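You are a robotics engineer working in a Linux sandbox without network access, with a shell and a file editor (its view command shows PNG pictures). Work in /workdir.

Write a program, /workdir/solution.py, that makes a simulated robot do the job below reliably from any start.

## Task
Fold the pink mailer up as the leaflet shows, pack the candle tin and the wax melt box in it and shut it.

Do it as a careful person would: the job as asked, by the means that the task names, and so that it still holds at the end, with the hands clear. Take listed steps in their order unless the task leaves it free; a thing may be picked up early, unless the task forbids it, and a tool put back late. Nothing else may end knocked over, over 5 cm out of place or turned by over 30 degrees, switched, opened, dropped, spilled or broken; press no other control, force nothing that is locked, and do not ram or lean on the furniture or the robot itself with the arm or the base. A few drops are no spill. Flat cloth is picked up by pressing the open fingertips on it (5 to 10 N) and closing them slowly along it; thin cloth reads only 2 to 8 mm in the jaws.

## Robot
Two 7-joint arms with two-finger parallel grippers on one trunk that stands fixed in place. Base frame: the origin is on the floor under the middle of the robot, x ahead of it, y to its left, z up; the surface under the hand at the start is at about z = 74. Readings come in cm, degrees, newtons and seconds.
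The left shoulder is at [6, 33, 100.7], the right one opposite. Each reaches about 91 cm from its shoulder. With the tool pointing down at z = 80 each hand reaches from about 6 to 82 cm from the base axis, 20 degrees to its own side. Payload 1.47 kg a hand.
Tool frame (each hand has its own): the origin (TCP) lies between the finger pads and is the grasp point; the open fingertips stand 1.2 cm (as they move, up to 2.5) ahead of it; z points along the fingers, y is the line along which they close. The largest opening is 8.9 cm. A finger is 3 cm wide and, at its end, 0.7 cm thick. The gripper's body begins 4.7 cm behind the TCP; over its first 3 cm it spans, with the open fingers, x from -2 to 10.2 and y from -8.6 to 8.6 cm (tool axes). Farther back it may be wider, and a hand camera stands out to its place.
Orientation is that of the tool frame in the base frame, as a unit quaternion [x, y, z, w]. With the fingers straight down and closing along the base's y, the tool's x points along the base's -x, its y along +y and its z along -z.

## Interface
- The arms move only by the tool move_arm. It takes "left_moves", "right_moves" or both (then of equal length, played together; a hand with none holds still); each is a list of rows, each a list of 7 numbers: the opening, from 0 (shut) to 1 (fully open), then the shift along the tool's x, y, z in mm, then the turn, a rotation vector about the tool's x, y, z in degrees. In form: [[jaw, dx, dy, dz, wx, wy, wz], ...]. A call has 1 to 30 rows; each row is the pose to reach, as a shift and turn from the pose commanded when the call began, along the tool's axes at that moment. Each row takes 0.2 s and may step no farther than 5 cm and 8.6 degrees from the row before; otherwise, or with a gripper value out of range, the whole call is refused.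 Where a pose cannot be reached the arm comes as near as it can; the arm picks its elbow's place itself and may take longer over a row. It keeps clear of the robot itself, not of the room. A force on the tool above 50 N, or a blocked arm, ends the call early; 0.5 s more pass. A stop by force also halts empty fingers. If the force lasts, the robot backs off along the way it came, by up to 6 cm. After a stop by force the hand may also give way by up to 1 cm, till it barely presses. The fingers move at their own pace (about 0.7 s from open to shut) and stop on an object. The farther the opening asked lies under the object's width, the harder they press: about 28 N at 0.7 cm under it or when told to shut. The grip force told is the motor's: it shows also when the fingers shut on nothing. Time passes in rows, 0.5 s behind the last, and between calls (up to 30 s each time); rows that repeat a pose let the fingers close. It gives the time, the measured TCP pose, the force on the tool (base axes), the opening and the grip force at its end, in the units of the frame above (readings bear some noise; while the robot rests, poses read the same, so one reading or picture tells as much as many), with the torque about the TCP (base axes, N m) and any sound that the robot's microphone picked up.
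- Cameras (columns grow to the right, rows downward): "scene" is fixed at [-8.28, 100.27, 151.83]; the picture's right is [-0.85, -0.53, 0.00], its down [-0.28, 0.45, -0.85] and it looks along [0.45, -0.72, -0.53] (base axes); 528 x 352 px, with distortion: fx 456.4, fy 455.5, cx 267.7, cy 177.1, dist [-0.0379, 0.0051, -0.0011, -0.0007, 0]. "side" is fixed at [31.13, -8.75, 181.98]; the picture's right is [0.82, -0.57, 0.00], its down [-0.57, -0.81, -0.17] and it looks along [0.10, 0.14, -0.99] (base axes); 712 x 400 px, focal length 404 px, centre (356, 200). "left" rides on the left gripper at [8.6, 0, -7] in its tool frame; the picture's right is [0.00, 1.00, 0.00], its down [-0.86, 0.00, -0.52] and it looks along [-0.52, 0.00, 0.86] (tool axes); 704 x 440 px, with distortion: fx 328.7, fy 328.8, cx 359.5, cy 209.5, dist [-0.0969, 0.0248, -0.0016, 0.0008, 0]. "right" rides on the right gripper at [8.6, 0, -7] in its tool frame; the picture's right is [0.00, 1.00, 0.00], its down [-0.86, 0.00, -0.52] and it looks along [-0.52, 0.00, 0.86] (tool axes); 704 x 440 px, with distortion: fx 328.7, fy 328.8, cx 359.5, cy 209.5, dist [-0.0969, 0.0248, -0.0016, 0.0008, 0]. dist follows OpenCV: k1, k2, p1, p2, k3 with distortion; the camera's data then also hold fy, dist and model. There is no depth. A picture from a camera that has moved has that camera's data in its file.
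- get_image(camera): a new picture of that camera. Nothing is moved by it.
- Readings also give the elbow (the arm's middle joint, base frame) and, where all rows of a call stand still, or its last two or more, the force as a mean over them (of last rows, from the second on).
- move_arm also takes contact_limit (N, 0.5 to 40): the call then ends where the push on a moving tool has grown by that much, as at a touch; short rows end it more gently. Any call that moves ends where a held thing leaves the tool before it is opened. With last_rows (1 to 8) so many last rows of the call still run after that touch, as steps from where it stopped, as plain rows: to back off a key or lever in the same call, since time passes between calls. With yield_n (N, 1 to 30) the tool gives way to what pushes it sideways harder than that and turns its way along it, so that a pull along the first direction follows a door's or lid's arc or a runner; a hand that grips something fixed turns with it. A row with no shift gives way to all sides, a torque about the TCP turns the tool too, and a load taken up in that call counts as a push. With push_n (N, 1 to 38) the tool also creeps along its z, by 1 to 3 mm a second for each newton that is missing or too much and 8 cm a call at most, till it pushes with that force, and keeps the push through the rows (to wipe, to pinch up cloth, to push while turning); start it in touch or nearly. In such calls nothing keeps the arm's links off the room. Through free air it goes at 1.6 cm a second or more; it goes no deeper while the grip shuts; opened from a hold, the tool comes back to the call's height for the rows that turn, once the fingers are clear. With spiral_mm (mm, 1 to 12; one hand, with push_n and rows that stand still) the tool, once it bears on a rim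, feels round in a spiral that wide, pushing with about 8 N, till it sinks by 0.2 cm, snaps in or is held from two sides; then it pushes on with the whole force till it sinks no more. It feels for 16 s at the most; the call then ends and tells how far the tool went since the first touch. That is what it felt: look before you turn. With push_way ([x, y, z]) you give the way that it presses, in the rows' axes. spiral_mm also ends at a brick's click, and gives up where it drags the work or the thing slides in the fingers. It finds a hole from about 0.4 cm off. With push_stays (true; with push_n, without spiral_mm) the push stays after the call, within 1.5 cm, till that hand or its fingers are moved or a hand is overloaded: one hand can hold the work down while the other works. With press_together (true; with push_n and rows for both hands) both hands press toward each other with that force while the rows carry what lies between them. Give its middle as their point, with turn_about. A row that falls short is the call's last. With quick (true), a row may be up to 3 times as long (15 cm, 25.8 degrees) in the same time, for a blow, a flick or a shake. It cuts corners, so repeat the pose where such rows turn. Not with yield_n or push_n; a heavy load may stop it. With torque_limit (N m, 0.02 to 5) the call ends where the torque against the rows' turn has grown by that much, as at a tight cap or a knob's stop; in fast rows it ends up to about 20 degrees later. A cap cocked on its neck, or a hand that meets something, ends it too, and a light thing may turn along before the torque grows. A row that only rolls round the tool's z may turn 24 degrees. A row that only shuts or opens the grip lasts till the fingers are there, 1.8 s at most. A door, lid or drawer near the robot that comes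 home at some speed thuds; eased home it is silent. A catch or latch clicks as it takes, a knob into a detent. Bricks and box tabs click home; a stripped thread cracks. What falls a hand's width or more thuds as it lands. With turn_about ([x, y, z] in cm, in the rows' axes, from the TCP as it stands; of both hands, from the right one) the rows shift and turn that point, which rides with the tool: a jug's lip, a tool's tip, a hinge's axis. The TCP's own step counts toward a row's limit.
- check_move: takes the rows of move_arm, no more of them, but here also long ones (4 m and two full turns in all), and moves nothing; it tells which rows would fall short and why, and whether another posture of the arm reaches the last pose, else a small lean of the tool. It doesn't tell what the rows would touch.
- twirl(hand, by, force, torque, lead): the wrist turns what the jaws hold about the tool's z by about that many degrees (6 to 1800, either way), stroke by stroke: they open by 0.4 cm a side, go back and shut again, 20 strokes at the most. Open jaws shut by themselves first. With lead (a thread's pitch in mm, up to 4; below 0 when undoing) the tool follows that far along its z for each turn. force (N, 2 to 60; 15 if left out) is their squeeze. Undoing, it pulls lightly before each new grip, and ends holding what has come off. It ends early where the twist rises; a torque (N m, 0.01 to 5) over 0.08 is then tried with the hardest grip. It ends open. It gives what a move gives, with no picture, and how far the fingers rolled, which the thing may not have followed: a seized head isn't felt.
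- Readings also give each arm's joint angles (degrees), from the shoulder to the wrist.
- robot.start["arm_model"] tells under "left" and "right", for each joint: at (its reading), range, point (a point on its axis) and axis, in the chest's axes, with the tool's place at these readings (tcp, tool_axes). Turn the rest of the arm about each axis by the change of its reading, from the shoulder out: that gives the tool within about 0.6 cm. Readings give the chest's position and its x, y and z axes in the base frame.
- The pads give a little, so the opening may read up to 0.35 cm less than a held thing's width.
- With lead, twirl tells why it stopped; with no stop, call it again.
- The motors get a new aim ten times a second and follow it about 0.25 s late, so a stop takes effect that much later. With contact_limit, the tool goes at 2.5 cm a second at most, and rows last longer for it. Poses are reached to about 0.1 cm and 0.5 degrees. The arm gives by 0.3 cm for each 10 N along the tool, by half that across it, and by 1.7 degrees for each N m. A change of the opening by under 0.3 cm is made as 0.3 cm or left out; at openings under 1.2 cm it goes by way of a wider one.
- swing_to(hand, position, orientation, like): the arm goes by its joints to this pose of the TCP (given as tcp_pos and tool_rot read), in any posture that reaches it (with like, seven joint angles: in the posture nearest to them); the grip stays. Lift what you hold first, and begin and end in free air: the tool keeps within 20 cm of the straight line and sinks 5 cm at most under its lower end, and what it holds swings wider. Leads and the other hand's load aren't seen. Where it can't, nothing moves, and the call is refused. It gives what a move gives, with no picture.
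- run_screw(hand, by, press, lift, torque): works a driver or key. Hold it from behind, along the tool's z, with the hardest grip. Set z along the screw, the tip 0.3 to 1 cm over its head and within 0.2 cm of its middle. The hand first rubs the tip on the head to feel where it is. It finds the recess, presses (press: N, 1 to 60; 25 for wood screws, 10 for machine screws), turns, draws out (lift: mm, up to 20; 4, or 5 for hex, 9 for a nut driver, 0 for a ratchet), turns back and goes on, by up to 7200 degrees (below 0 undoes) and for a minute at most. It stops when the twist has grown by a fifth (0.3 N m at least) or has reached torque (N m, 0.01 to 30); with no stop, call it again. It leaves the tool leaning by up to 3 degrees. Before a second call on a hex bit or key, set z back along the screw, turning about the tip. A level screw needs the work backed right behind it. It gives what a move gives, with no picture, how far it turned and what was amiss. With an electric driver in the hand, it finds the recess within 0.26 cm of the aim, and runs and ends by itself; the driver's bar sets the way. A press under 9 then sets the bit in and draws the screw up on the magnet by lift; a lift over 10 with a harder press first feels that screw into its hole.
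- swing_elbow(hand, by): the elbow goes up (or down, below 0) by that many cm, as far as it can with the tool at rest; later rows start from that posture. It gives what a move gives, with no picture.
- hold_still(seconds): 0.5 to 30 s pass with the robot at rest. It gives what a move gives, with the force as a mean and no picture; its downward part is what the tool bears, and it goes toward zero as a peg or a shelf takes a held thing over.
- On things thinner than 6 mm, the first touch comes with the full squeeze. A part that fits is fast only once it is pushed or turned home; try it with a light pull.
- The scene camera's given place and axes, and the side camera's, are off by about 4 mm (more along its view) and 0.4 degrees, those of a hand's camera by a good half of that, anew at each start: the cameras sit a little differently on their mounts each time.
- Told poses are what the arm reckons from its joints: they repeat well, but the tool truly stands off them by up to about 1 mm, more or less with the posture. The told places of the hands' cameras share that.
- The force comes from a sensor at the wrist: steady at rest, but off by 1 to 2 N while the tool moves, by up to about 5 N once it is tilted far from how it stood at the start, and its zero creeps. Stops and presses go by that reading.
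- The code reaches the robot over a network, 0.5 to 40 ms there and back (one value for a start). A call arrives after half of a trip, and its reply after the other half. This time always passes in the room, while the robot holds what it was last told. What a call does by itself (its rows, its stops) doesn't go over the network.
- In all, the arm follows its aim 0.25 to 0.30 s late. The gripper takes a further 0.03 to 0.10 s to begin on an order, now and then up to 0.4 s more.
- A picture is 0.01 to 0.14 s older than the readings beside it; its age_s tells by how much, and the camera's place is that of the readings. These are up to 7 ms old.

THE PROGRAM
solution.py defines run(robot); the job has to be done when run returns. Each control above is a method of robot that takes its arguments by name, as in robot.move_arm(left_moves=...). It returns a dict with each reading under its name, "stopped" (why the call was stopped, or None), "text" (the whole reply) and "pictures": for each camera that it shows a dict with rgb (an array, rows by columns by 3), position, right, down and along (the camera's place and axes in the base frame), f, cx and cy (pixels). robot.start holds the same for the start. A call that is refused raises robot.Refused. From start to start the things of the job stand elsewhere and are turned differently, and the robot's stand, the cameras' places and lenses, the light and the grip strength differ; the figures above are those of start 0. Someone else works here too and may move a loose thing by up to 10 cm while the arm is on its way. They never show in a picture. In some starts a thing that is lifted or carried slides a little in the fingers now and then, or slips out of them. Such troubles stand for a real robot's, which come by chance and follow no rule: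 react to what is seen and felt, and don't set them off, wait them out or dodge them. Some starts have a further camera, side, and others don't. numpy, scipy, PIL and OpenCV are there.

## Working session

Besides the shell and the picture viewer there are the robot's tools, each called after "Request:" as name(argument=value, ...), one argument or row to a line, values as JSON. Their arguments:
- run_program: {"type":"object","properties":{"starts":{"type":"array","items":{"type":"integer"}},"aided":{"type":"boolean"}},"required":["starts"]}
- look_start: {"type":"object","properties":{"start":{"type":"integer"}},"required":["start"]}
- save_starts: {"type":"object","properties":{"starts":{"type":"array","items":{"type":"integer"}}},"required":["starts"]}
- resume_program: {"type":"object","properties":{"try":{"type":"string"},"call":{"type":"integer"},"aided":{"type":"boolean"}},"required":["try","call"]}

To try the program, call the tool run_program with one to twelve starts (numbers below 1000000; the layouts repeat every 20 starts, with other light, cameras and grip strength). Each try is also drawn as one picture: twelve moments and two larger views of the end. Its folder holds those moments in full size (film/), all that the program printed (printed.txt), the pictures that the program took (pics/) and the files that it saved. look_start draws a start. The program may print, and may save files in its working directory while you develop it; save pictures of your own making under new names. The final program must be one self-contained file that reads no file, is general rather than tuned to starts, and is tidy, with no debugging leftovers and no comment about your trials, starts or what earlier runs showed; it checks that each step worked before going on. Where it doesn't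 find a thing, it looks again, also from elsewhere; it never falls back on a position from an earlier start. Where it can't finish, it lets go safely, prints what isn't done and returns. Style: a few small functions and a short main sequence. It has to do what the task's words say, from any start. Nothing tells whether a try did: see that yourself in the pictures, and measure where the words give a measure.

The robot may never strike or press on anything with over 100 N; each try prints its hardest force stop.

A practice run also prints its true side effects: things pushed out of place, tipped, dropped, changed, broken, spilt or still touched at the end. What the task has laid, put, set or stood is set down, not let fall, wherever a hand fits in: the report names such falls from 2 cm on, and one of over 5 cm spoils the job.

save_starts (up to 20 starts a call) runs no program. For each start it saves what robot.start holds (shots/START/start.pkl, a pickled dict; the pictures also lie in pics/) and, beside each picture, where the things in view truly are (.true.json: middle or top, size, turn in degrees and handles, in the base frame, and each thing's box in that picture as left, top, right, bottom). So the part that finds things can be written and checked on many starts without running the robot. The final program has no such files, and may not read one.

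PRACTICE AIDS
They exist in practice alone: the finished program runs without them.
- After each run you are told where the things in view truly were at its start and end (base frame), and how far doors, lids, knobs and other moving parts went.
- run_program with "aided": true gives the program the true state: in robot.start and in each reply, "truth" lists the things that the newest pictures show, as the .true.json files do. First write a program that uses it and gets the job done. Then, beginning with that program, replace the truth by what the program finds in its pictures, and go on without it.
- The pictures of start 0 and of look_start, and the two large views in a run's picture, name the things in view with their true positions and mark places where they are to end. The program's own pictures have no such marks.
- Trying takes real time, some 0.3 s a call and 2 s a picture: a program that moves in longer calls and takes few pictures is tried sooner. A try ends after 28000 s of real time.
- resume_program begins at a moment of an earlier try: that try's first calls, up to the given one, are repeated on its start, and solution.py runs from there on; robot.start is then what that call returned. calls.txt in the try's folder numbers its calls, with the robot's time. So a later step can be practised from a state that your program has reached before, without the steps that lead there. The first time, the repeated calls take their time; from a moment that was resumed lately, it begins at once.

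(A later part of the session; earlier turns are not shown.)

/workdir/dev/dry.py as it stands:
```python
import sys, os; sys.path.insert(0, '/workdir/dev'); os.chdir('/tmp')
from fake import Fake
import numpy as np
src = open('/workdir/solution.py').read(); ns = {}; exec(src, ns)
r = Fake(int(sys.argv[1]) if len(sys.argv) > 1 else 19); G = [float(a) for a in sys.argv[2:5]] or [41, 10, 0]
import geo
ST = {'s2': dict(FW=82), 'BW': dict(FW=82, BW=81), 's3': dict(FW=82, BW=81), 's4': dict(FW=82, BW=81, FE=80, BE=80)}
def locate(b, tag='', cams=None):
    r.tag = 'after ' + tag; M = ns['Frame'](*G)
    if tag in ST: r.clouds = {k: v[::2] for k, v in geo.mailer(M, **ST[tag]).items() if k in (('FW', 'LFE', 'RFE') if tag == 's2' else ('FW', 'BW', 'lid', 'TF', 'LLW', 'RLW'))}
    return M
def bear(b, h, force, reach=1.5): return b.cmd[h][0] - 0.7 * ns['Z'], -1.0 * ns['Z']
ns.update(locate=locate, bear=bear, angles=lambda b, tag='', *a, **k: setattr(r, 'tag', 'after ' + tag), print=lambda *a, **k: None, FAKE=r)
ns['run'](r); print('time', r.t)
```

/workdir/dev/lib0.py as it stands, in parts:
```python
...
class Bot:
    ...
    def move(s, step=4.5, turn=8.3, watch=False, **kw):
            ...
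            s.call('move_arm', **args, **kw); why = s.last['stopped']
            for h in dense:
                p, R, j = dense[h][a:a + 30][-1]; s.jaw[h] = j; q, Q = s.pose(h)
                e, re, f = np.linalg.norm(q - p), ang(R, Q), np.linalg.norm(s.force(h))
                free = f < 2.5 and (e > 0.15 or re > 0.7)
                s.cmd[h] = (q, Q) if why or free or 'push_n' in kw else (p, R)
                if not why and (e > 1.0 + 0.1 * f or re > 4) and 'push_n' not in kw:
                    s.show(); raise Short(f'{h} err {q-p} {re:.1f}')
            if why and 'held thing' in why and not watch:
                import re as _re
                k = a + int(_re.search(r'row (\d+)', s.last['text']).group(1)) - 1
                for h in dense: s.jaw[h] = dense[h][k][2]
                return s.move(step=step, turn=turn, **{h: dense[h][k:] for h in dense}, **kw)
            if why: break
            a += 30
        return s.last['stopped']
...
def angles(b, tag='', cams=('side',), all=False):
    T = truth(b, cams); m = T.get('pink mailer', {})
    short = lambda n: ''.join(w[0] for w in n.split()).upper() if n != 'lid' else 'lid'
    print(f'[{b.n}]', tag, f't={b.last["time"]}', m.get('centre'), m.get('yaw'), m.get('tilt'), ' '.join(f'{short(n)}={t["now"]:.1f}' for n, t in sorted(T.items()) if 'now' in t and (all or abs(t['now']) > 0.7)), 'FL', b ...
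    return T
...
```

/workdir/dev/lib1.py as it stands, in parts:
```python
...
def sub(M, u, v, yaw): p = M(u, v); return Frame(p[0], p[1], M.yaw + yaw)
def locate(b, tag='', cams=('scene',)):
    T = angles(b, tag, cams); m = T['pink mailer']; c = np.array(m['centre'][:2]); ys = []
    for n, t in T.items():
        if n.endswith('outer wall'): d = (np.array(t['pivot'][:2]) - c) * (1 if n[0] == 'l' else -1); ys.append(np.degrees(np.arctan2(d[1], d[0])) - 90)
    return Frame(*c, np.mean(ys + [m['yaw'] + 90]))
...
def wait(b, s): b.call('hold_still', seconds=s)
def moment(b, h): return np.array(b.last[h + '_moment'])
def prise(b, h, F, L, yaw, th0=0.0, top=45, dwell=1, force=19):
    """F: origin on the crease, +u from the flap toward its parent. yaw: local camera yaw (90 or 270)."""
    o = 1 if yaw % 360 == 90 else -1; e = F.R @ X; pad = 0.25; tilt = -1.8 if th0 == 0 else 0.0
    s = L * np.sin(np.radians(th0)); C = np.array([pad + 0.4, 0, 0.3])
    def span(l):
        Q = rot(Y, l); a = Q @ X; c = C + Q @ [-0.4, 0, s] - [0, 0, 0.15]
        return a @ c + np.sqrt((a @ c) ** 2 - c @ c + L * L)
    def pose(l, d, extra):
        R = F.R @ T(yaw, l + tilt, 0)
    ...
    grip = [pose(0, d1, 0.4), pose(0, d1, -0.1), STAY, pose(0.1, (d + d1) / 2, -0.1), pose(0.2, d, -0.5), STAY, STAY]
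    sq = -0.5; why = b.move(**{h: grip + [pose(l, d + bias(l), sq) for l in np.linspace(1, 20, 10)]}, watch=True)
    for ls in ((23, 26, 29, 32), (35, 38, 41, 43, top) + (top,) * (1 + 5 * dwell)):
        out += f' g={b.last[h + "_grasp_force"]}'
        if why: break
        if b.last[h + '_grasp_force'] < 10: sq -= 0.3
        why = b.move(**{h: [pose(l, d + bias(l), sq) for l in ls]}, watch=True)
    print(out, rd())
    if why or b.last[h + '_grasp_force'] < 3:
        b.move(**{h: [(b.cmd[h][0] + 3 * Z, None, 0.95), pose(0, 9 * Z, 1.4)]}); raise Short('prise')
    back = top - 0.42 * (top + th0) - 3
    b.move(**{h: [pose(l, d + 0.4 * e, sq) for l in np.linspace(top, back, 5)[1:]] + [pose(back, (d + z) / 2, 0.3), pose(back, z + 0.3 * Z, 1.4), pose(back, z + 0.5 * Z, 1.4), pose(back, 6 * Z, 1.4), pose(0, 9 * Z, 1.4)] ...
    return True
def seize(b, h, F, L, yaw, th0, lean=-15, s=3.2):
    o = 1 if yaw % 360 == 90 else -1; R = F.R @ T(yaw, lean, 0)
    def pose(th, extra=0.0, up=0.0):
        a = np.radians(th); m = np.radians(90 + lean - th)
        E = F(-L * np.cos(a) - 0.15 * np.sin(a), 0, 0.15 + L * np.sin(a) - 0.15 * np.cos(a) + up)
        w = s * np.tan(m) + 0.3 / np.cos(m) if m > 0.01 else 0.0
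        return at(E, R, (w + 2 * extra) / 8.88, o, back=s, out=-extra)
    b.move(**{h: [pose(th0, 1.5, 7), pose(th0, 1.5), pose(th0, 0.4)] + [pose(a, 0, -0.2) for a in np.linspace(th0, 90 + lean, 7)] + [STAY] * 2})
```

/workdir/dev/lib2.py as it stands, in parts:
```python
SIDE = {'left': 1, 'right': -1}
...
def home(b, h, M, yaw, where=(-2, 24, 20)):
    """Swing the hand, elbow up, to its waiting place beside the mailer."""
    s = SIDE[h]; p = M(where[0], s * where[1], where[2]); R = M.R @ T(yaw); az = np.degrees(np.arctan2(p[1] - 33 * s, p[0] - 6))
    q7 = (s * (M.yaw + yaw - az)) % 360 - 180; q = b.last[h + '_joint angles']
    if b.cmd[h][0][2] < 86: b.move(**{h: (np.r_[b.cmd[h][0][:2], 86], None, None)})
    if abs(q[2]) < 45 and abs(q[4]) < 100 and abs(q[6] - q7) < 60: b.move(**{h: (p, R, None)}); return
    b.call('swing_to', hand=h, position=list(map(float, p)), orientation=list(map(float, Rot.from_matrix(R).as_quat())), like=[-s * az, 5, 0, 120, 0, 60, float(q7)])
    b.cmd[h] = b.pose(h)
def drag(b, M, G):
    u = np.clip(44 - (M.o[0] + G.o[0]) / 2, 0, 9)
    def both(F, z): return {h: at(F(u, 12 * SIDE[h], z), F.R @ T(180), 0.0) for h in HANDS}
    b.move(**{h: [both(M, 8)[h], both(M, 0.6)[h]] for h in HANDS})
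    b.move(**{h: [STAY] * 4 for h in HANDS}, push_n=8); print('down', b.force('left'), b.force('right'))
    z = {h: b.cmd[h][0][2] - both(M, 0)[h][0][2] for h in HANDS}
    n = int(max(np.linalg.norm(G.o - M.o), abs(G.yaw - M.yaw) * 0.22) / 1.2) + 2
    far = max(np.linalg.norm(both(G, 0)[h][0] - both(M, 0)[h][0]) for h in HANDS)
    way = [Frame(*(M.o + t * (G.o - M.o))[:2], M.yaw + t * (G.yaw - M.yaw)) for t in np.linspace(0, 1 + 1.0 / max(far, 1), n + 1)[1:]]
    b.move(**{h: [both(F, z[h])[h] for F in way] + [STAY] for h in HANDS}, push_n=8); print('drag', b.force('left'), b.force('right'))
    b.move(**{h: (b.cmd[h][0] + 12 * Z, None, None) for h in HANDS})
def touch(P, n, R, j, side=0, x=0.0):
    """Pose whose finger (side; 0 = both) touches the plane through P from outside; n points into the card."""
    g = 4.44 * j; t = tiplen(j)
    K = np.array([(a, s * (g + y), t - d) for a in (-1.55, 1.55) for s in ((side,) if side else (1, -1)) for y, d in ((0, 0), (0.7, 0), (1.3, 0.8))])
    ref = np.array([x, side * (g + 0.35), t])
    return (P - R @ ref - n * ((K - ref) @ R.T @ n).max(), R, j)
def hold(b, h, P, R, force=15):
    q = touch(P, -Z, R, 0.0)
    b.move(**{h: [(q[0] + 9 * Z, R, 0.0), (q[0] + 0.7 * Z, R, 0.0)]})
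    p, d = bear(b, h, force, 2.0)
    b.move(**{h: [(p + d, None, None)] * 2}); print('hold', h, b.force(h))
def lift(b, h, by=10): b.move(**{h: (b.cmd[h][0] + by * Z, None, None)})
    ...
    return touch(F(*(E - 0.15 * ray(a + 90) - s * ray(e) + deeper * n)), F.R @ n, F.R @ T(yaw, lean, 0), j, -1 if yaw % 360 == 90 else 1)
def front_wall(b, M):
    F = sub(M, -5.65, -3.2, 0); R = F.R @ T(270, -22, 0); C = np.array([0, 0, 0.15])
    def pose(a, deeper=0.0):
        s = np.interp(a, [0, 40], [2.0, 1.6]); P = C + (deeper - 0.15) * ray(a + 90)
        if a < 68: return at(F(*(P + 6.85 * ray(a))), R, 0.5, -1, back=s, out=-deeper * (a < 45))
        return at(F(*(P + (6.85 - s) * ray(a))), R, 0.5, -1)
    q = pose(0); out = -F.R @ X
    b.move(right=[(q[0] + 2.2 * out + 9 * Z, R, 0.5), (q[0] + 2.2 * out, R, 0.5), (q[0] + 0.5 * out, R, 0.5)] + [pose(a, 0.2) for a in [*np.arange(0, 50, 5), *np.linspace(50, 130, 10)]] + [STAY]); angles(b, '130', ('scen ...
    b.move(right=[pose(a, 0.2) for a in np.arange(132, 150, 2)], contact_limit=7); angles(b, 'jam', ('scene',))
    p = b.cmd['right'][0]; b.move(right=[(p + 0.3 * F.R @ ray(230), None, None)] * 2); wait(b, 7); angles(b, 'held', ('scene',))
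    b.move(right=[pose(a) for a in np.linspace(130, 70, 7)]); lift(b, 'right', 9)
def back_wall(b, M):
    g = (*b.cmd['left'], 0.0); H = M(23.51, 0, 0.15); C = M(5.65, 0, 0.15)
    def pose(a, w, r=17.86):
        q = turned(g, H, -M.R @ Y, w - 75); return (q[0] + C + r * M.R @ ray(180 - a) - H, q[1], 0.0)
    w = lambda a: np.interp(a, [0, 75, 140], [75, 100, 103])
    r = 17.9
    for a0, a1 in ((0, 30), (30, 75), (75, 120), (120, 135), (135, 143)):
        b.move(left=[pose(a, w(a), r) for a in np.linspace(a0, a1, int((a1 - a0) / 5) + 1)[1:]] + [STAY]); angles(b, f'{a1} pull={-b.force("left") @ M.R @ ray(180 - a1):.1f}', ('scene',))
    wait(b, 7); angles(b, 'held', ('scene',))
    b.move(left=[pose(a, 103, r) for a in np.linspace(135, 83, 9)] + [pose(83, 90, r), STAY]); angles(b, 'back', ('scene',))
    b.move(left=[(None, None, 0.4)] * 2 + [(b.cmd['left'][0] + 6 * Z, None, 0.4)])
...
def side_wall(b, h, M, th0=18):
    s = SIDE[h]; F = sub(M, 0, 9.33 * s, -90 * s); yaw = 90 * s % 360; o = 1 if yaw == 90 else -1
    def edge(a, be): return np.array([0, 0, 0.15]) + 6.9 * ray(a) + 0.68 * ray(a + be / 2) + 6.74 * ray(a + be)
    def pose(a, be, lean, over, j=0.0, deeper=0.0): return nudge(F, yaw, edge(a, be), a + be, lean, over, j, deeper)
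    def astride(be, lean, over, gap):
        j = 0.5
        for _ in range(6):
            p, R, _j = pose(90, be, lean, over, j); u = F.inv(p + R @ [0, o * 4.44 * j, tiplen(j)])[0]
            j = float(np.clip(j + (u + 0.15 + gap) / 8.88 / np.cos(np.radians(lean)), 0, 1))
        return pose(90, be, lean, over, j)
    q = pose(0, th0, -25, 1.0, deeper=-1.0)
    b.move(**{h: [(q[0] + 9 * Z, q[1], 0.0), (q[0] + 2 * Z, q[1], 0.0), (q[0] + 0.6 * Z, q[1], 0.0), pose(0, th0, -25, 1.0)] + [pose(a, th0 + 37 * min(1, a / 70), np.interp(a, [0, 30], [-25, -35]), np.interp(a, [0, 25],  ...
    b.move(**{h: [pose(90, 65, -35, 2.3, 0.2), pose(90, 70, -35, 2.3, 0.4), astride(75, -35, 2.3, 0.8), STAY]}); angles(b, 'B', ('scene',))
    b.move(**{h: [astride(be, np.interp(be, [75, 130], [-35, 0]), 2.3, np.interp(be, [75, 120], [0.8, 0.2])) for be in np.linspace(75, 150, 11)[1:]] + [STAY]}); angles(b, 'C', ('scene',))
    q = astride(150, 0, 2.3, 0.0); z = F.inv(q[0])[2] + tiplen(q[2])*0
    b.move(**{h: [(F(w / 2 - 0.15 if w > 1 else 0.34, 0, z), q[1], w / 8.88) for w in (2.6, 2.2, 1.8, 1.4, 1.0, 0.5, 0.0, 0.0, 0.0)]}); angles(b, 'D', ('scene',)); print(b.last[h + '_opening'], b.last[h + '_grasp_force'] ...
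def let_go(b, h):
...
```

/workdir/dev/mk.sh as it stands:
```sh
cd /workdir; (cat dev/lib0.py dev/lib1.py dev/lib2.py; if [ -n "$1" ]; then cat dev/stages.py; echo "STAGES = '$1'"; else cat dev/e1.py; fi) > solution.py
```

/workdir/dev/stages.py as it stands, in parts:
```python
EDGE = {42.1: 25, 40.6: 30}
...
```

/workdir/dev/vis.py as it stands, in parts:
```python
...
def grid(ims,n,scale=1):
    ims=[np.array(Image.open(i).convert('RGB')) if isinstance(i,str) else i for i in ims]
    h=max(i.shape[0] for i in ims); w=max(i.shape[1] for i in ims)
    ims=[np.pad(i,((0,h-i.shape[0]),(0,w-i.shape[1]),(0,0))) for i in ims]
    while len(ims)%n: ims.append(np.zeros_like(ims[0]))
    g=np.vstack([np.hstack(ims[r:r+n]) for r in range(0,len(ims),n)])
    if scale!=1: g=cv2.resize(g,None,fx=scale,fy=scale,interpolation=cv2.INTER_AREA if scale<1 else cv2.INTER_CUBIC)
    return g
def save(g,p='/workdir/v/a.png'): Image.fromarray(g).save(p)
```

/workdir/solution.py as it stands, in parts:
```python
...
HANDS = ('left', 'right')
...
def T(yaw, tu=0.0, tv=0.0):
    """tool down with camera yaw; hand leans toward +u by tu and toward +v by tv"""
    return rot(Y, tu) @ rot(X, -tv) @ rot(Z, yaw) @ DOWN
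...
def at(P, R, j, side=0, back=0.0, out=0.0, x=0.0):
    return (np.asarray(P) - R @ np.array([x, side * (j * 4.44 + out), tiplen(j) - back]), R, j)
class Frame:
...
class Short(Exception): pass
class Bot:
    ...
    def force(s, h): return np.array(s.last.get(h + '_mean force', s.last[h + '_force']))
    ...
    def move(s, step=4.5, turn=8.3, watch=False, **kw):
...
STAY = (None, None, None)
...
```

```bash
cd /workdir
python3 - <<'E'
s=open('dev/lib1.py').read()
old=open('runs/034_start19/solution.py').read()
pr=old[old.index('def prise'):old.index('def seize')]
pr=pr.replace("    print(f'  bear z={z[2]:.2f} k={k:.0f} f={F.R.T @ f} lever={lever:.2f} tilt={tilt:.1f}'); sq = -0.55","    out = f'  prise k={k:.0f} lever={lever:.2f}'; sq = -0.55; rd = lambda: f' | f={F.R.T @ b.force(h)} o={b.last[h + \"_opening\"]} g={b.last[h + \"_grasp_force\"]}'")
pr=pr.replace("    print('  squeezed', F.R.T @ b.force(h), (F.R.T @ moment(b, h))[1].round(2), b.last[h + '_opening'], b.last[h + '_grasp_force'])","    out += rd()").replace("    print('  prised', F.R.T @ b.force(h), b.last[h + '_opening'], b.last[h + '_grasp_force'])","    print(out + rd())").replace("    if why:\n","    if why or b.last[h + '_grasp_force'] < 3:\n")
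s=s[:s.index('def prise')]+pr+s[s.index('def seize'):]
open('dev/lib1.py','w').write(s)
s=open('dev/lib2.py').read()
a=s.index('def drag'); b=s.index('def touch')
s=s[:a]+'''def drag(b, M, G):
    for _ in range(5):
        far = max(np.linalg.norm(G(6, v) - M(6, v)) for v in (-12, 12))
        if np.abs((G.o - M.o) * [1, 0.5, 0]).max() < 0.7 and abs(G.yaw - M.yaw) < 3: break
        u = np.clip(50 - (M.o[0] + G.o[0]) / 2, 0, 9); gain = min(1.3 + 0.4 / far, 14 / far)
        def both(F, z): return {h: at(F(u, 11.5 * SIDE[h], z), F.R @ T(180), 0.0) for h in HANDS}
        b.move(**{h: [both(M, 4)[h], both(M, 0.6)[h]] for h in HANDS})
        b.move(**{h: [STAY] * 3 for h in HANDS}, push_n=7)
        z = {h: b.cmd[h][0][2] - both(M, 0)[h][0][2] for h in HANDS}
        way = [Frame(*(M.o + t * (G.o - M.o))[:2], M.yaw + t * (G.yaw - M.yaw)) for t in np.linspace(0, gain, int(gain * far / 1.0) + 3)[1:]]
        b.move(**{h: [both(F, z[h])[h] for F in way] + [STAY] for h in HANDS}, push_n=7)
        b.move(**{h: (b.cmd[h][0] + 10 * Z, None, None) for h in HANDS}); M = locate(b, 'drag')
    return M
'''+s[b:]
a=s.index('def front_wall'); b=s.index('def back_wall')
f=s[a:b].replace("-5.65, -3.2","-5.65, 3.2").replace("T(270,","T(90,").replace("0.5, -1","0.5, 1").replace("right","left")
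s=s[:a]+f+s[b:]
open('dev/lib2.py','w').write(s)
s=open('dev/stages.py').read()
a=s.index('def s0'); b=s.index('def s3')
s=s[:a]+'''def prised(b, name, h, where, L, yaw, th0=0):
    for _ in range(3):
        M = locate(b, name)
        if prise(b, h, sub(M, *where), L, yaw, th0): return
    raise Short(name)
def s0(b):
    M = locate(b, 'start'); edge = EDGE.get(round(M.o[0], 1), 20); G = Frame(np.clip(41, edge + 6.5, edge + 10.3), 10, 0)
    home(b, 'right', M, -180, (7, 16, 14)); home(b, 'left', M, 180, (7, 14, 14))
    M = drag(b, M, G)
    home(b, 'right', M, -180, (6, 16, 14)); home(b, 'left', M, 90, (-8, 6, 14))
    hold(b, 'right', M(3.5, -6, 0.3), M.R @ T(180, 0, -38), 18); front_wall(b, M); lift(b, 'right'); M = locate(b, 'FW')
def s1(b):
    M = locate(b, 's1'); G = Frame(41.5, 10, 0)
    home(b, 'left', M, 180, (7, 14, 14)); home(b, 'right', M, -180, (7, 16, 14)); M = drag(b, M, G)
    home(b, 'right', G, -180, (-4, 42, 28))
    home(b, "left", M, 180, (0, 16, 14)); prised(b, 'LI', "left", (0, 16.91, -90), 6.74, 270)
    prised(b, 'RI', 'left', (0, -16.91, 90), 6.74, 90)
def s2(b):
    M = locate(b, 's2'); home(b, 'left', M, 90, (12, 2, 16)); home(b, 'right', M, -180, (2, 26, 18))
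    prised(b, 'tuck', 'left', (23.51, 0, 180), 6.24, 270)
    prised(b, 'tuck2', 'left', (23.51, 0, 180), 6.24, 270, 16); M = locate(b, 'tuck')
    seize(b, 'left', sub(M, 23.51, 0, 180), 6.24, 270, 28); M = locate(b, 'seized')
    hold(b, 'right', M(2.5, -15.0, 0.3), M.R @ T(180, 0, -30)); back_wall(b, M); lift(b, 'right'); b.move(left=(M(2, 24, 29), None, None)); M = locate(b, 'BW')
'''+s[b:]
open('dev/stages.py','w').write(s)
s=open('dev/lib2.py').read()
s=s.replace("""    for a0, a1 in ((0, 30), (30, 75), (75, 120), (120, 135), (135, 143)):""","""    for a0, a1 in ((0, 120), (120, 143)):""")
open('dev/lib2.py','w').write(s)
E
sh dev/mk.sh 0123; python3 dev/dry.py 19 41.5 10 0 | head -20
```

```text
   !24 after drag t=55 hands 3.2 cam
   !25 after 130 t=57 hands 2.0 cam
   !26 after jam t=58 hands 2.3 cam
   !27 after held t=67 hands 3.4 cam
   !61 after tuck t=150 left UNREACH 0.6@1
time 243.09999999999994
```

Request:
run_program(
  starts=[19,16],
  aided=true,
)

```text
start 19: the program ran to its end; ended at 263 s after 130 calls; force stops 0; side effects: none; picture: runs/043_start19/film.png
truly, at the start (base frame, cm): pink mailer middle [42.1, 11.2, 74.1], turned -82.0 degrees; candle tin middle [33.5, -20.5, 75.3], turned -38.0 degrees; pink mailer inside top [42.5, 11.2, 74.3], turned -82.0 degrees; wax melt box middle [53.2, -18.7, 75.0], turned -15.0 degrees; grooved post middle [48.7, -44.0, 80.8], turned -90.0 degrees; lantern roof middle [59.9, -38.0, 76.7], turned -90.0 degrees; grooved post middle [44.2, -44.0, 80.8], turned -90.0 degrees; grooved post middle [39.7, -44.0, 80.8], turned -90.0 degrees; pink mailer left outer wall middle [40.3, 23.8, 74.1], turned to -0.0 degrees (shut 90.0, open 0.0); red pillar candle middle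 [35.9, -34.0, 77.5], turned 90.0 degrees; pink mailer left wall top middle [39.8, 27.6, 74.1], turned to 0.0 degrees (shut 90.0, open 0.0); pink mailer left back ear middle [49.4, 23.8, 74.1], turned to 0.0 degrees (shut 90.0, open 0.0); pink mailer left front ear middle [31.6, 21.3, 74.1], turned to -0.0 degrees (shut 90.0, open 0.0); pink mailer left inner wall middle [39.2, 31.3, 74.1], turned to 0.0 degrees (shut 90.0, open 0.0); pink mailer back wall middle [51.2, 12.5, 74.1], turned to -0.0 degrees (shut 90.0, open 0.0); post holder middle [41.9, -44.0, 75.2], turned -90.0 degrees
truly, at the end (base frame, cm): pink mailer middle [40.0, 9.6, 74.2], turned -90.0 degrees; candle tin middle [33.5, -20.5, 75.3], turned -38.0 degrees; pink mailer inside top [40.4, 9.6, 74.3], turned -90.0 degrees; wax melt box middle [53.2, -18.7, 75.0], turned -15.0 degrees; pink mailer right inner wall middle [40.1, -10.5, 75.2], turned to 16.5 degrees (shut 90.0, open 0.0); pink mailer right wall top middle [40.1, -7.0, 74.2], turned to 1.1 degrees (shut 90.0, open 0.0); pink mailer lid middle [49.5, 9.6, 85.9], turned to 0.9 degrees (shut 90.0, open 0.0); pink mailer left lid wing middle [49.5, 20.4, 85.9], turned to 0.1 degrees (shut 90.0, open 0.0); pink mailer left front ear middle [35.9, 18.9, 78.0], turned to 82.2 degrees (shut 90.0, open 0.0); pink mailer right outer wall middle [40.0, -3.2, 74.2], turned to 0.0 degrees (shut 90.0, open 0.0); pink mailer left back ear middle [44.3, 19.0, 78.1], turned to 81.3 degrees (shut 90.0, open 0.0); pink mailer right front ear middle [36.0, 0.3, 78.0], turned to 82.9 degrees (shut 90.0, open 0.0); pink mailer front wall middle [33.5, 9.6, 77.5], turned to 75.6 degrees (shut 90.0, open 0.0); pink mailer back wall middle [46.7, 9.6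, 77.4], turned to 71.4 degrees (shut 90.0, open 0.0); pink mailer right back ear middle [44.4, 0.3, 78.1], turned to 81.3 degrees (shut 90.0, open 0.0); pink mailer tuck flap middle [52.0, 9.7, 94.1], turned to 1.8 degrees (shut 90.0, open 0.0)
truly, parts that move: pink mailer left outer wall turns from 90 (shut) to 0 (open) degrees: -0 at the start, -0.1 to 0.1 on the way, 0.1 at the end; pink mailer left wall top turns from 90 (shut) to 0 (open) degrees: 0 at the start, -0.6 to 1.3 on the way, -0.6 at the end; pink mailer left back ear turns from 90 (shut) to 0 (open) degrees: 0 at the start, -1.2 to 139.2 on the way, 81.3 at the end; pink mailer left front ear turns from 90 (shut) to 0 (open) degrees: -0 at the start, -6.6 to 141.4 on the way, 82.2 at the end; pink mailer left inner wall turns from 90 (shut) to 0 (open) degrees: 0 at the start, 0 to 43.9 on the way, 18.5 at the end; pink mailer back wall turns from 90 (shut) to 0 (open) degrees: -0 at the start, -0 to 136.5 on the way, 71.4 at the end; pink mailer right back ear turns from 90 (shut) to 0 (open) degrees: 0 at the start, -2.7 to 139.5 on the way, 81.3 at the end; pink mailer right wall top turns from 90 (shut) to 0 (open) degrees: 0 at the start, -1 to 5.2 on the way, 1.1 at the end
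 RFE=-0.8 RIW=16.4 RWT=-0.9 TF=71.7 FL [-0.08  0.41  0.24] FR [ 0.02  0.15 -0.2 ]
hold right [ 0.4 -0.4 12.7]
[83] 120 pull=3.9 t=162.1 [40.2, 9.7, 74.8] -89.0 0 BW=116.9 FW=80.2 LFE=-0.8 lid=5.0 RFE=-0.8 RIW=16.4 ROW=-5.5 RWT=5.2 TF=-19.1 FL [ 3.2 -0.9 -2.6] FR [-0.4  0.1 14.5]
[85] 143 pull=4.7 t=163.7 [39.7, 9.7, 74.2] -89.0 0 BW=136.1 FW=80.2 LFE=-0.8 lid=6.1 RBE=-1.4 RFE=-0.8 RIW=16.4 ROW=-1.7 RWT=2.0 TF=-38.0 FL [ 5.2 -1.5 -0.9] FR [-1.5  1.4 13. ]
[87] held t=171.3 [39.7, 9.7, 74.2] -89.0 0 BW=136.5 FW=80.2 LFE=-0.8 lid=5.6 RBE=-2.7 RFE=-0.8 RIW=16.4 ROW=-1.7 RWT=2.0 TF=-38.0 FL [ 4.66 -1.68 -1.  ] FR [-1.58  1.55 12.94]
[89] back t=174.2 [40.1, 9.7, 74.7] -90.0 0 BW=81.6 FW=80.2 LBE=-1.2 lid=1.9 RBE=-1.2 RFE=-0.8 RIW=16.4 ROW=-3.8 RWT=4.1 TF=6.6 FL [-0.6  0.6 -2.7] FR [-1.4  0.8 13.7]
[93] BW t=178.7 [40.0, 9.6, 74.2] -90.0 0 BW=77.0 FW=80.2 LIW=18.5 lid=1.2 RBE=-1.2 RFE=-0.8 RIW=16.4 RWT=1.3 TF=2.0 FL [-0.2  0.6  0. ] FR [-0.3  0.4 -0.4]
== stage 2 ends at call 93
[94] s3 t=178.7 [40.0, 9.6, 74.2] -90.0 0 BW=77.0 FW=80.2 LIW=18.5 lid=1.2 RBE=-1.2 RFE=-0.8 RIW=16.4 RWT=1.3 TF=2.0 FL [-0.2  0.6  0. ] FR [-0.3  0.4 -0.4]
hold right [ 0.1  0.3 12.3]
[103] ear t=195.1 [40.0, 9.6, 74.1] -90.0 0 BW=71.7 FW=80.2 LBE=139.2 LFE=-0.8 LIW=18.5 RBE=-1.2 RFE=-0.8 RWT=1.2 FL [0.5 1.9 1.3] FR [-0.1  0.3 12.3]
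[106] back ear t=203.8 [40.0, 9.6, 74.1] -90.0 0 BW=71.0 FW=80.2 LBE=81.4 LFE=-0.8 LIW=18.5 RBE=-1.2 RFE=-0.8 RWT=1.2 FL [0.7 0.8 0.5] FR [-0.1 -0.5 12.5]
[108] ear t=208.4 [40.0, 9.6, 74.1] -90.0 0 BW=71.0 FW=74.3 LBE=81.4 LFE=141.4 LIW=18.5 lid=1.0 RBE=-1.2 RFE=-0.8 RWT=1.2 FL [1.2 1.7 0.6] FR [-0.2  0.4 12.6]
[112] front ear t=218.2 [40.0, 9.6, 74.1] -90.0 0 BW=71.0 FW=73.4 LBE=81.4 LFE=82.3 LIW=18.5 lid=1.0 RBE=-1.2 RFE=-0.8 TF=1.9 FL [1.  0.9 0.6] FR [-0.3  0.3  0.1]
hold left [-0.9  0.3 12.5]
[121] ear t=239.8 [40.0, 9.6, 74.1] -90.0 0 BW=72.6 FW=73.4 LBE=81.3 LFE=82.3 RBE=139.5 RFE=-0.8 RIW=16.4 RWT=1.1 FL [-0.4  0.2 11.9] FR [-0.6 -0.1  0.3]
[124] back ear t=248.7 [40.0, 9.6, 74.1] -90.0 0 BW=71.4 FW=73.4 LBE=81.3 LFE=82.3 lid=0.9 RBE=81.3 RIW=16.4 RWT=1.1 FL [-0.6  0.3 12. ] FR [-0.1  1.  -0.1]
[126] ear t=253.3 [40.0, 9.6, 74.1] -90.0 0 BW=71.4 FW=76.6 LBE=81.3 LFE=82.2 lid=0.9 RBE=81.3 RFE=142.1 RIW=16.4 RWT=1.1 FL [-0.3  0.4 12. ] FR [ 0.2 -0.1  0.5]
[130] front ear t=263.1 [40.0, 9.6, 74.2] -90.0 0 BW=71.4 FW=75.6 LBE=81.3 LFE=82.2 lid=0.9 RBE=81.3 RFE=82.9 RIW=16.5 RWT=1.1 TF=1.8 FL [0.  0.6 0.3] FR [-0.2  0.8 -0.4]
== stage 3 ends at call 130

start 16: the program ran to its end; ended at 143 s after 79 calls; force stops 0; side effects: none; picture: runs/043_start16/film.png
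truly, at the start (base frame, cm): pink mailer middle [33.8, 10.5, 74.1], turned -100.0 degrees; candle tin middle [31.8, -26.0, 75.3], turned 49.0 degrees; pink mailer inside top [34.2, 10.4, 74.3], turned -100.0 degrees; wax melt box middle [43.0, -22.6, 75.0], turned -169.0 degrees; pink mailer left back ear middle [44.7, 20.2, 74.1], turned to 0.0 degrees (shut 90.0, open 0.0); pink mailer back wall middle [42.8, 8.9, 74.1], turned to -0.0 degrees (shut 90.0, open 0.0); pink mailer left outer wall middle [36.1, 23.1, 74.1], turned to -0.0 degrees (shut 90.0, open 0.0); pink mailer left lid wing middle [53.5, 17.8, 74.1], turned to 0.0 degrees (shut 90.0, open 0.0); pink mailer left wall top middle [36.8, 26.8, 74.1], turned to 0.0 degrees (shut 90.0, open 0.0); pink mailer lid middle [51.6, 7.3, 74.1], turned to -0.0 degrees (shut 90.0, open 0.0); pink mailer right inner wall middle [30.2, -9.5, 74.1], turned to 0.0 degrees (shut 90.0, open 0.0); pink mailer left inner wall middle [37.5, 30.5, 74.1], turned to 0.0 degrees (shut 90.0, open 0.0); red pillar candle middle [30.9, -44.0, 77.5], turned 90.0 degrees; pink mailer right wall top middle [30.9, -5.8, 74.1], turned to 0.0 degrees (shut 90.0, open 0.0); pink mailer left front ear middle [27.1, 23.4, 74.1], turned to -0.0 degrees (shut 90.0, open 0.0); pink mailer right back ear middle [40.6, -2.4, 74.1], turned to 0.0 degrees (shut 90.0, open 0.0)
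truly, at the end (base frame, cm): pink mailer middle [40.0, 9.5, 74.2], turned -89.0 degrees; candle tin middle [31.8, -26.0, 75.3], turned 49.0 degrees; pink mailer inside top [40.4, 9.5, 74.3], turned -89.0 degrees; wax melt box middle [43.0, -22.6, 75.0], turned -169.0 degrees; pink mailer tuck flap middle [66.6, 9.9, 74.2], turned to 0.1 degrees (shut 90.0, open 0.0); leaflet middle [80.4, 10.1, 87.3], turned -90.0 degrees; pink mailer lid middle [58.1, 9.8, 74.2], turned to 0.0 degrees (shut 90.0, open 0.0); pink mailer right inner wall middle [40.4, -10.7, 75.0], turned to 15.6 degrees (shut 90.0, open 0.0); pink mailer right lid wing middle [58.2, -1.0, 74.2], turned to 0.0 degrees (shut 90.0, open 0.0); pink mailer left lid wing middle [57.9, 20.5, 74.2], turned to 0.1 degrees (shut 90.0, open 0.0); pink mailer right wall top middle [40.3, -7.1, 74.2], turned to -0.5 degrees (shut 90.0, open 0.0); pink mailer back wall middle [49.1, 9.6, 74.2], turned to -0.0 degrees (shut 90.0, open 0.0); pink mailer right outer wall middle [40.2, -3.3, 74.2], turned to 0.0 degrees (shut 90.0, open 0.0); pink mailer right back ear middle [49.2, -1.9, 74.2], turned to 0.0 degrees (shut 90.0, open 0.0); pink mailer left back ear middle [48.8, 21.1, 74.2], turned to 0.0 degrees (shut 90.0, open 0.0); pink mailer right front ear middle [31.3, -2.2, 74.2], turned to 0.0 degrees (shut 90.0, open 0.0)
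truly, parts that move: pink mailer left back ear turns from 90 (shut) to 0 (open) degrees: 0 at the start, -0.1 to 0 on the way, 0 at the end; pink mailer back wall turns from 90 (shut) to 0 (open) degrees: -0 at the start, -0.1 to -0 on the way, -0 at the end; pink mailer left outer wall turns from 90 (shut) to 0 (open) degrees: -0 at the start, -0.1 to 0.1 on the way, 0.1 at the end; pink mailer left lid wing turns from 90 (shut) to 0 (open) degrees: 0 at the start, -0.1 to 0.1 on the way, 0.1 at the end; pink mailer left wall top turns from 90 (shut) to 0 (open) degrees: 0 at the start, -0.8 to 1.6 on the way, -0.8 at the end; pink mailer lid turns from 90 (shut) to 0 (open) degrees: -0 at the start, -0 to 0.1 on the way, 0 at the end; pink mailer right inner wall turns from 90 (shut) to 0 (open) degrees: 0 at the start, 0 to 41.8 on the way, 15.6 at the end; pink mailer left inner wall turns from 90 (shut) to 0 (open) degrees: 0 at the start, 0 to 42.6 on the way, 15.9 at the end
[1] start t=0.0 [33.8, 10.5, 74.1] -100.0 0  FL [0. 0. 0.] FR [0. 0. 0.]
[8] drag t=14.5 [30.8, 10.4, 74.1] -92.0 0  FL [-0.3 -0.4  0.1] FR [ 0.4  0.2 -0.3]
hold right [ 1.   0.7 14.3]
  # 15 left hand out of reach, approached as far as the arm can: row 5 (row 5: the arm would meet the robot's body; short by 1.7 cm and 0.0 degrees) | stopped in row 6 (left hand): the arm was blocked (arm n
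[16] 130 t=25.5 [30.9, 10.5, 74.1] -92.0 0  FL [0.7 0.1 0.6] FR [-0.2 -0.5  2.5]
[18] jam t=32.4 [30.9, 10.5, 74.1] -92.0 0  FL [0.  0.  0.2] FR [0.8 0.3 2.7]
[21] held t=40.9 [30.9, 10.5, 74.1] -92.0 0  FL [-0.06 -0.13  0.3 ] FR [0.72 0.2  2.64]
[25] FW t=45.1 [30.9, 10.5, 74.1] -92.0 0  FL [0.1 0.2 0.2] FR [0.3 0.5 0.1]
== stage 0 ends at call 25
[26] s1 t=45.1 [30.9, 10.5, 74.1] -92.0 0  FL [0.1 0.2 0.2] FR [0.3 0.5 0.1]
[33] drag t=58.2 [39.9, 9.6, 74.2] -89.0 0  FL [-0.2 -0.5 -0.5] FR [ 0.1 -0.4 -0.6]
[38] drag t=63.4 [40.9, 9.7, 74.2] -88.0 0  FL [-0.1 -0.1  0.1] FR [-0.3 -0.1 -0.1]
[41] LI t=67.8 [40.9, 9.7, 74.2] -88.0 0  FL [-0.1  0.   0.3] FR [-0.2  0.  -0.1]
  prise k=22 lever=-0.14 | f=[-4.96 -4.64 18.6 ] o=6.65 g=13.4 | f=[-7.13 -0.51 19.33] o=6.4 g=12.8
[48] RI t=83.5 [40.7, 9.0, 74.2] -89.0 0 LIW=15.9 LWT=-0.8 FL [-0.5  0.   0.2] FR [-0.1  0.  -0.2]
  prise k=18 lever=-0.84 | f=[-3.51 -0.33 14.1 ] o=6.48 g=9.7 | f=[-5.83 -0.9  16.07] o=6.24 g=9.3
== stage 1 ends at call 54
[55] s2 t=100.7 [40.6, 9.5, 74.2] -89.0 0 RIW=15.5 FL [ 0.  -0.1 -0.1] FR [ 0.2 -0.1 -0.7]
[59] tuck t=106.2 [40.6, 9.5, 74.2] -89.0 0 LWT=-0.8 RIW=15.5 FL [ 0.  -0.3  0. ] FR [0.2 0.3 0. ]
  prise k=14 lever=2.88 | f=[-0.71 -1.09  9.2 ] o=5.8 g=2.5 | f=[ 0.93 -0.26  3.5 ] o=5.4 g=0.2
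[66] tuck t=120.7 [40.2, 9.5, 74.2] -89.0 0 RIW=15.6 FL [-0.4  0.1 -0.1] FR [ 0.  -0.1 -0.4]
  # 71 stopped in row 7 (left hand): the held thing left the tool; 
  prise k=12 lever=3.28 | f=[ 0.2 -0.2 14.6] o=5.88 g=5.3 | f=[ 0.1 -0.1  2.5] o=5.8 g=0.2
[73] tuck t=129.6 [40.5, 9.4, 74.2] -89.0 0 RIW=15.6 FL [-0.3  0.1  0.2] FR [ 0.1 -0.2  0. ]
  prise k=15 lever=-0.87 | f=[ 8.27 -2.02 15.  ] o=5.8 g=1.7 | f=[ 0.56 -0.24  3.29] o=5.44 g=0.0
SHORT tuck
```

```bash
cd /workdir
grep -A2 -E "^(10|11|14|15) " runs/043_start16/log.txt | cut -c1-330; head -c 2300 runs/043_start19/printed.txt | cut -c1-150; ls runs/043_start16/film runs/043_start19/film | tr '\n' ' '; python3 - <<'E'
import sys,glob; sys.path.insert(0,'dev')
from vis import *
f=sorted(glob.glob('runs/043_start16/film/*.png')); g=sorted(glob.glob('runs/043_start19/film/*.png'))
save(grid([f[2],f[9],g[10],g[11]],2))
E
```

```text
10 swing_to t=17.8 []
   left p=[23.01 16.71 87.97] F=[ 0.2 -0.6  0.1] open=0.0 g=22.1 q=[ 44 -44   0 168   0  56 -48]
   right p=[36.24 -5.75 87.96] F=[-0.1 -0.3 -0.1] open=0.0 g=22.5 q=[ 37  -5   5 138   0  47  44]
11 move_arm t=19.8 []
   left p=[23.02 16.72 87.96] F=[-0.2 -0.2 -0.1] open=0.0 g=23.3 q=[ 44 -45   0 168   0  56 -48]
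   right p=[34.09  2.83 77.27] F=[ 0.   0.2 -0.4] open=0.0 g=21.8 q=[ 47  14   2 141 104  23 -48]
--
14 move_arm t=23.8 []
   left p=[23.   16.72 87.96] F=[-0.2 -0.3  0. ] open=0.0 g=23.5 q=[ 44 -45   0 168   0  56 -48]
   right p=[34.08  2.81 76.41] F=[ 1.   0.7 14.3] open=0.0 g=21.8 q=[ 46  16   2 140 107  24 -53]
15 move_arm t=25.5 ["left hand out of reach, approached as far as the arm can: row 5 (row 5: the arm would meet the robot's body; short by 1.7 cm and 0.0 degrees)", "stopped in row 6 (left hand): the arm was blocked (arm near the robot's body); the commanded pose is now the measured one"]
   left p=[18.34 13.82 79.44] F=[0.7 0.1 0.6] open=4.39 g=0.1 q=[ 88 -36 -26 180 -62  40  25]
   right p=[34.14  2.81 76.5 ] F=[-0.2 -0.5  2.5] open=0.0 g=22.4 q=[ 46  16   2 140 107  24 -53]
[1] start t=0.0 [42.1, 11.2, 74.1] -82.0 0  FL [0. 0. 0.] FR [0. 0. 0.]
[8] drag t=15.7 [35.5, 10.1, 74.2] -91.0 0  FL [ 0.   0.3 -0.2] FR [ 0.   0.2 -0.1]
hold right [ 0.   0.2 16.2]
[16] 130 t=31.0 [35.7, 10.2, 74.1] -92.0 0 FW=127.6 FL [-1.7 -1.7  4. ] FR [ 0.9  0.6 15.3]
[18] jam t=33.3 [35.8, 10.2, 74.1] -93.0 0 FW=137.0 LFE=-5.7 RFE=-5.7 FL [-1.5  0.3  4.5] FR [-1.5 -1.6  3.4]
[21] held t=41.8 [36.1, 10.2, 74.1] -93.0 0 FW=138.3 LFE=-6.6 RFE=-6.6 FL [-3.1  -0.07  5.71] FR [ 0.05 -0.24  2.91]
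[25] FW t=46.0 [36.1, 10.3, 74.1] -93.0 0 FW=81.2 LFE=-0.9 RFE=-0.9 FL [0.3 0.3 0.8] FR [ 0.   0.5 -0.4]
== stage 0 ends at call 25
[26] s1 t=46.0 [36.1, 10.3, 74.1] -93.0 0 FW=81.2 LFE=-0.9 RFE=-0.9 FL [0.3 0.3 0.8] FR [ 0.   0.5 -0.4]
[33] drag t=57.4 [42.0, 9.9, 74.2] -90.0 0  FL [ 0.   0.2 -0.2] FR [-0.2  0.3 -0.2]
[36] LI t=61.2 [42.0, 9.9, 74.2] -90.0 0 FW=80.7 LFE=-0.9 FL [ 0.2  0.3 -0.1] FR [ 0.  -0.1 -0.2]
  prise k=27 lever=-0.22 | f=[-4.91 -2.47 15.8 ] o=6.59 g=16.6 | f=[-4.43  0.72 20.01] o=6.16 g=12.3
[43] RI t=77.4 [41.7, 9.6, 74.2] -90.0 0 FW=80.6 LFE=-0.9 LIW=18.6 FL [0.2 0.5 0. ] FR [ 0.2  0.1 -0.3]
  prise k=16 lever=-0.91 | f=[-1.  -0.7 17.6] o=6.53 g=14.3 | f=[-6.04 -2.13 17.79] o=6.08 g=10.4
== stage 1 ends at call 49
[50] s2 t=94.9 [41.7, 9.9, 74.2] -90.0 0 FW=80.6 RFE=-0.8 RIW=16.3 RWT=-1.0 FL [ 0.1  0.4 -0.2] FR [-0.2  0.2  0. ]
[54] tuck t=101.4 [41.7, 9.9, 74.2] -90.0 0 FW=80.6 RFE=-0.8 RIW=16.3 RWT=-1.0 FL [-0.2  0.4  0. ] FR [-0.1  0.4 -0.4]
  # 59 stopped in row 20 (left hand): the held thing left the tool; 
  prise k=12 lever=-1.08 | f=[-0.4 -1.8 19.7] o=5.95 g=10.6 | f=[-0.6 -0.7  4.1] o=5.28 g=0.0
[61] tuck t=115.4 [41.3, 9.7, 74.2] -90.0 0 RFE=-0.8 RIW=16.4 RWT=-1.0 TF=7.0 FL [-0.1  0.2 -0.2] FR [-0.1  0.  -0.2]
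  prise k=16 lever=-1.16 | f=[-2.1 -0.  15.2] o=5.92 g=8.5 | f=[-5.2   0.35 16.8 ] o=5.57 g=9.5
[68] tuck2 t=131.5 [40.6, 9.6, 74.2] -90.0 0 RFE=-0.8 RIW=16.4 RWT=-1.0 TF=22.4 FL [-0.2  0.2  0.1] FR [ 0.   0.1 -0.2]
  prise k=12 lever=-0.86 | f=[ 3.  -2.8 20.4] o=6.05 g=13.2 | f=[-5.   -0.44 21.82] o=5.36 g=9.2
[75] tuck t=147.3 [40.1, 9.7, 74.2] -90.0 0 RFE=-0.8 RIW=16.4 RWT=-0.9 TF=34.1 FL [-0.1  0.2 -0.1] FR [ 0.   0.  -0.2]
[77] seized t=150.8 [40.3, 9.6, 74.2] -90.0 0 lid=2.8 RFE=-0.8 RIW=16.4 RWT=-0.9 TF=71.7 FL [-0.08  
runs/043_start16/film: 00_0s.png 01_13s.png 02_26s.png 03_32s.png 04_45s.png 05_57s.png 06_68s.png 07_83s.png 08_101s.png 09_112s.png 10_128s.png 11_143s.png  runs/043_start19/film: 00_0s.png 01_16s.png 02_42s.png 03_57s.png 04_82s.png 05_101s.png 06_132s.png 07_162s.png 08_179s.png 09_208s.png 10_253s.png 11_263s.png 
```

View /workdir/v/a.png

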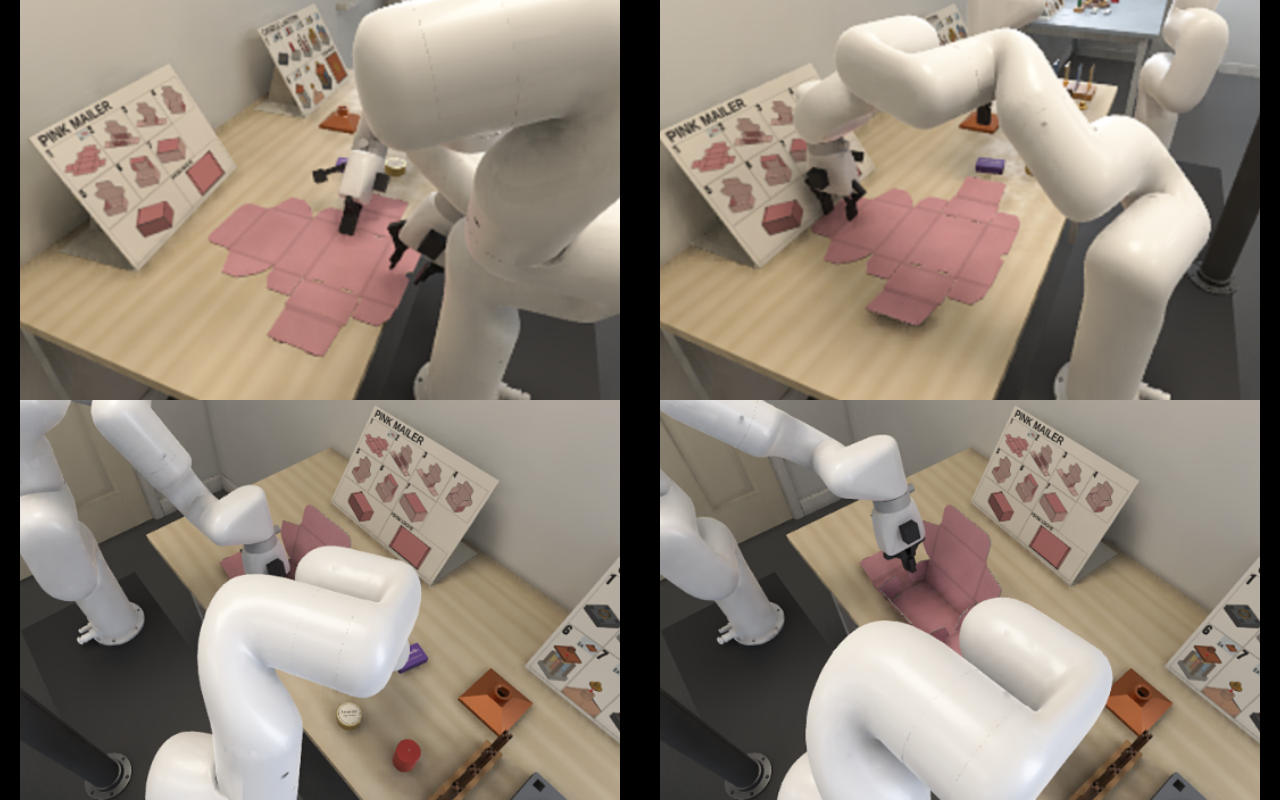

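```bash
cd /workdir
python3 - <<'E'
s=open('dev/lib0.py').read()
s=s.replace("            if why and 'held thing' in why","            if why:\n                for h in HANDS: s.cmd[h] = s.pose(h)\n            if why and 'held thing' in why")
open('dev/lib0.py','w').write(s)
s=open('dev/lib2.py').read()
a=s.index('def front_wall'); b=s.index('def back_wall')
f=s[a:b].replace("-5.65, 3.2","-5.65, -3.2").replace("T(90,","T(270,").replace("0.5, 1","0.5, -1").replace("left","right")
f=f[:f.index("    b.move(right=[(q[0] + 2.2")]+'''    b.move(right=[(q[0] + 2.2 * out + 9 * Z, R, 0.5), (q[0] + 2.2 * out, R, 0.5), (q[0] + 0.5 * out, R, 0.5)] + [pose(a, 0.2) for a in [*np.arange(0, 50, 5), *np.linspace(50, 130, 9), 136, 140]] + [STAY])
    wait(b, 7); print('front', b.force('right'))
    b.move(right=[pose(a) for a in np.linspace(130, 70, 7)]); lift(b, 'right', 9)
'''
s=s[:a]+f+s[b:]
open('dev/lib2.py','w').write(s)
s=open('dev/stages.py').read()
s=s.replace("""    home(b, 'right', M, -180, (6, 16, 14)); home(b, 'left', M, 90, (-8, 6, 14))
    hold(b, 'right', M(3.5, -6, 0.3), M.R @ T(180, 0, -38), 18); front_wall(b, M); lift(b, 'right'); M = locate(b, 'FW')""","""    home(b, 'left', M, 270, (8, 10, 14)); home(b, 'right', M, -90, (-10, 8, 14))
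    hold(b, 'left', M(2.5, 5.5, 0.3), M.R @ T(270, 30, 0), 18); front_wall(b, M); lift(b, 'left'); M = locate(b, 'FW')""")
open('dev/stages.py','w').write(s)
s=open('dev/lib2.py').read()
s=s.replace("angles(b, 'A', ('scene',))","angles(b, 'A', (h,))").replace("angles(b, 'B', ('scene',))","angles(b, 'B', (h,))").replace("angles(b, 'C', ('scene',))","angles(b, 'C', (h,))").replace("angles(b, 'D', ('scene',))","angles(b, 'D', (h,))")
open('dev/lib2.py','w').write(s)
E
sh dev/mk.sh 45; python3 dev/dry.py 19 40 9.6 0 | head -20
```

```text
   !3 after s4 t=13 right j7 margin 1
   !5 after B t=17 right j1 margin 0; hands 2.8 back
   !6 after C t=19 right j1 margin 1
   !10 after B t=33 left j7 margin 1
   !11 after C t=35 left j7 margin 2
   !12 after D t=36 left j7 margin 3
   !13 after open t=37 left j7 margin 0
   !14 after open t=38 right j1 margin 2
time 38.800000000000004
```

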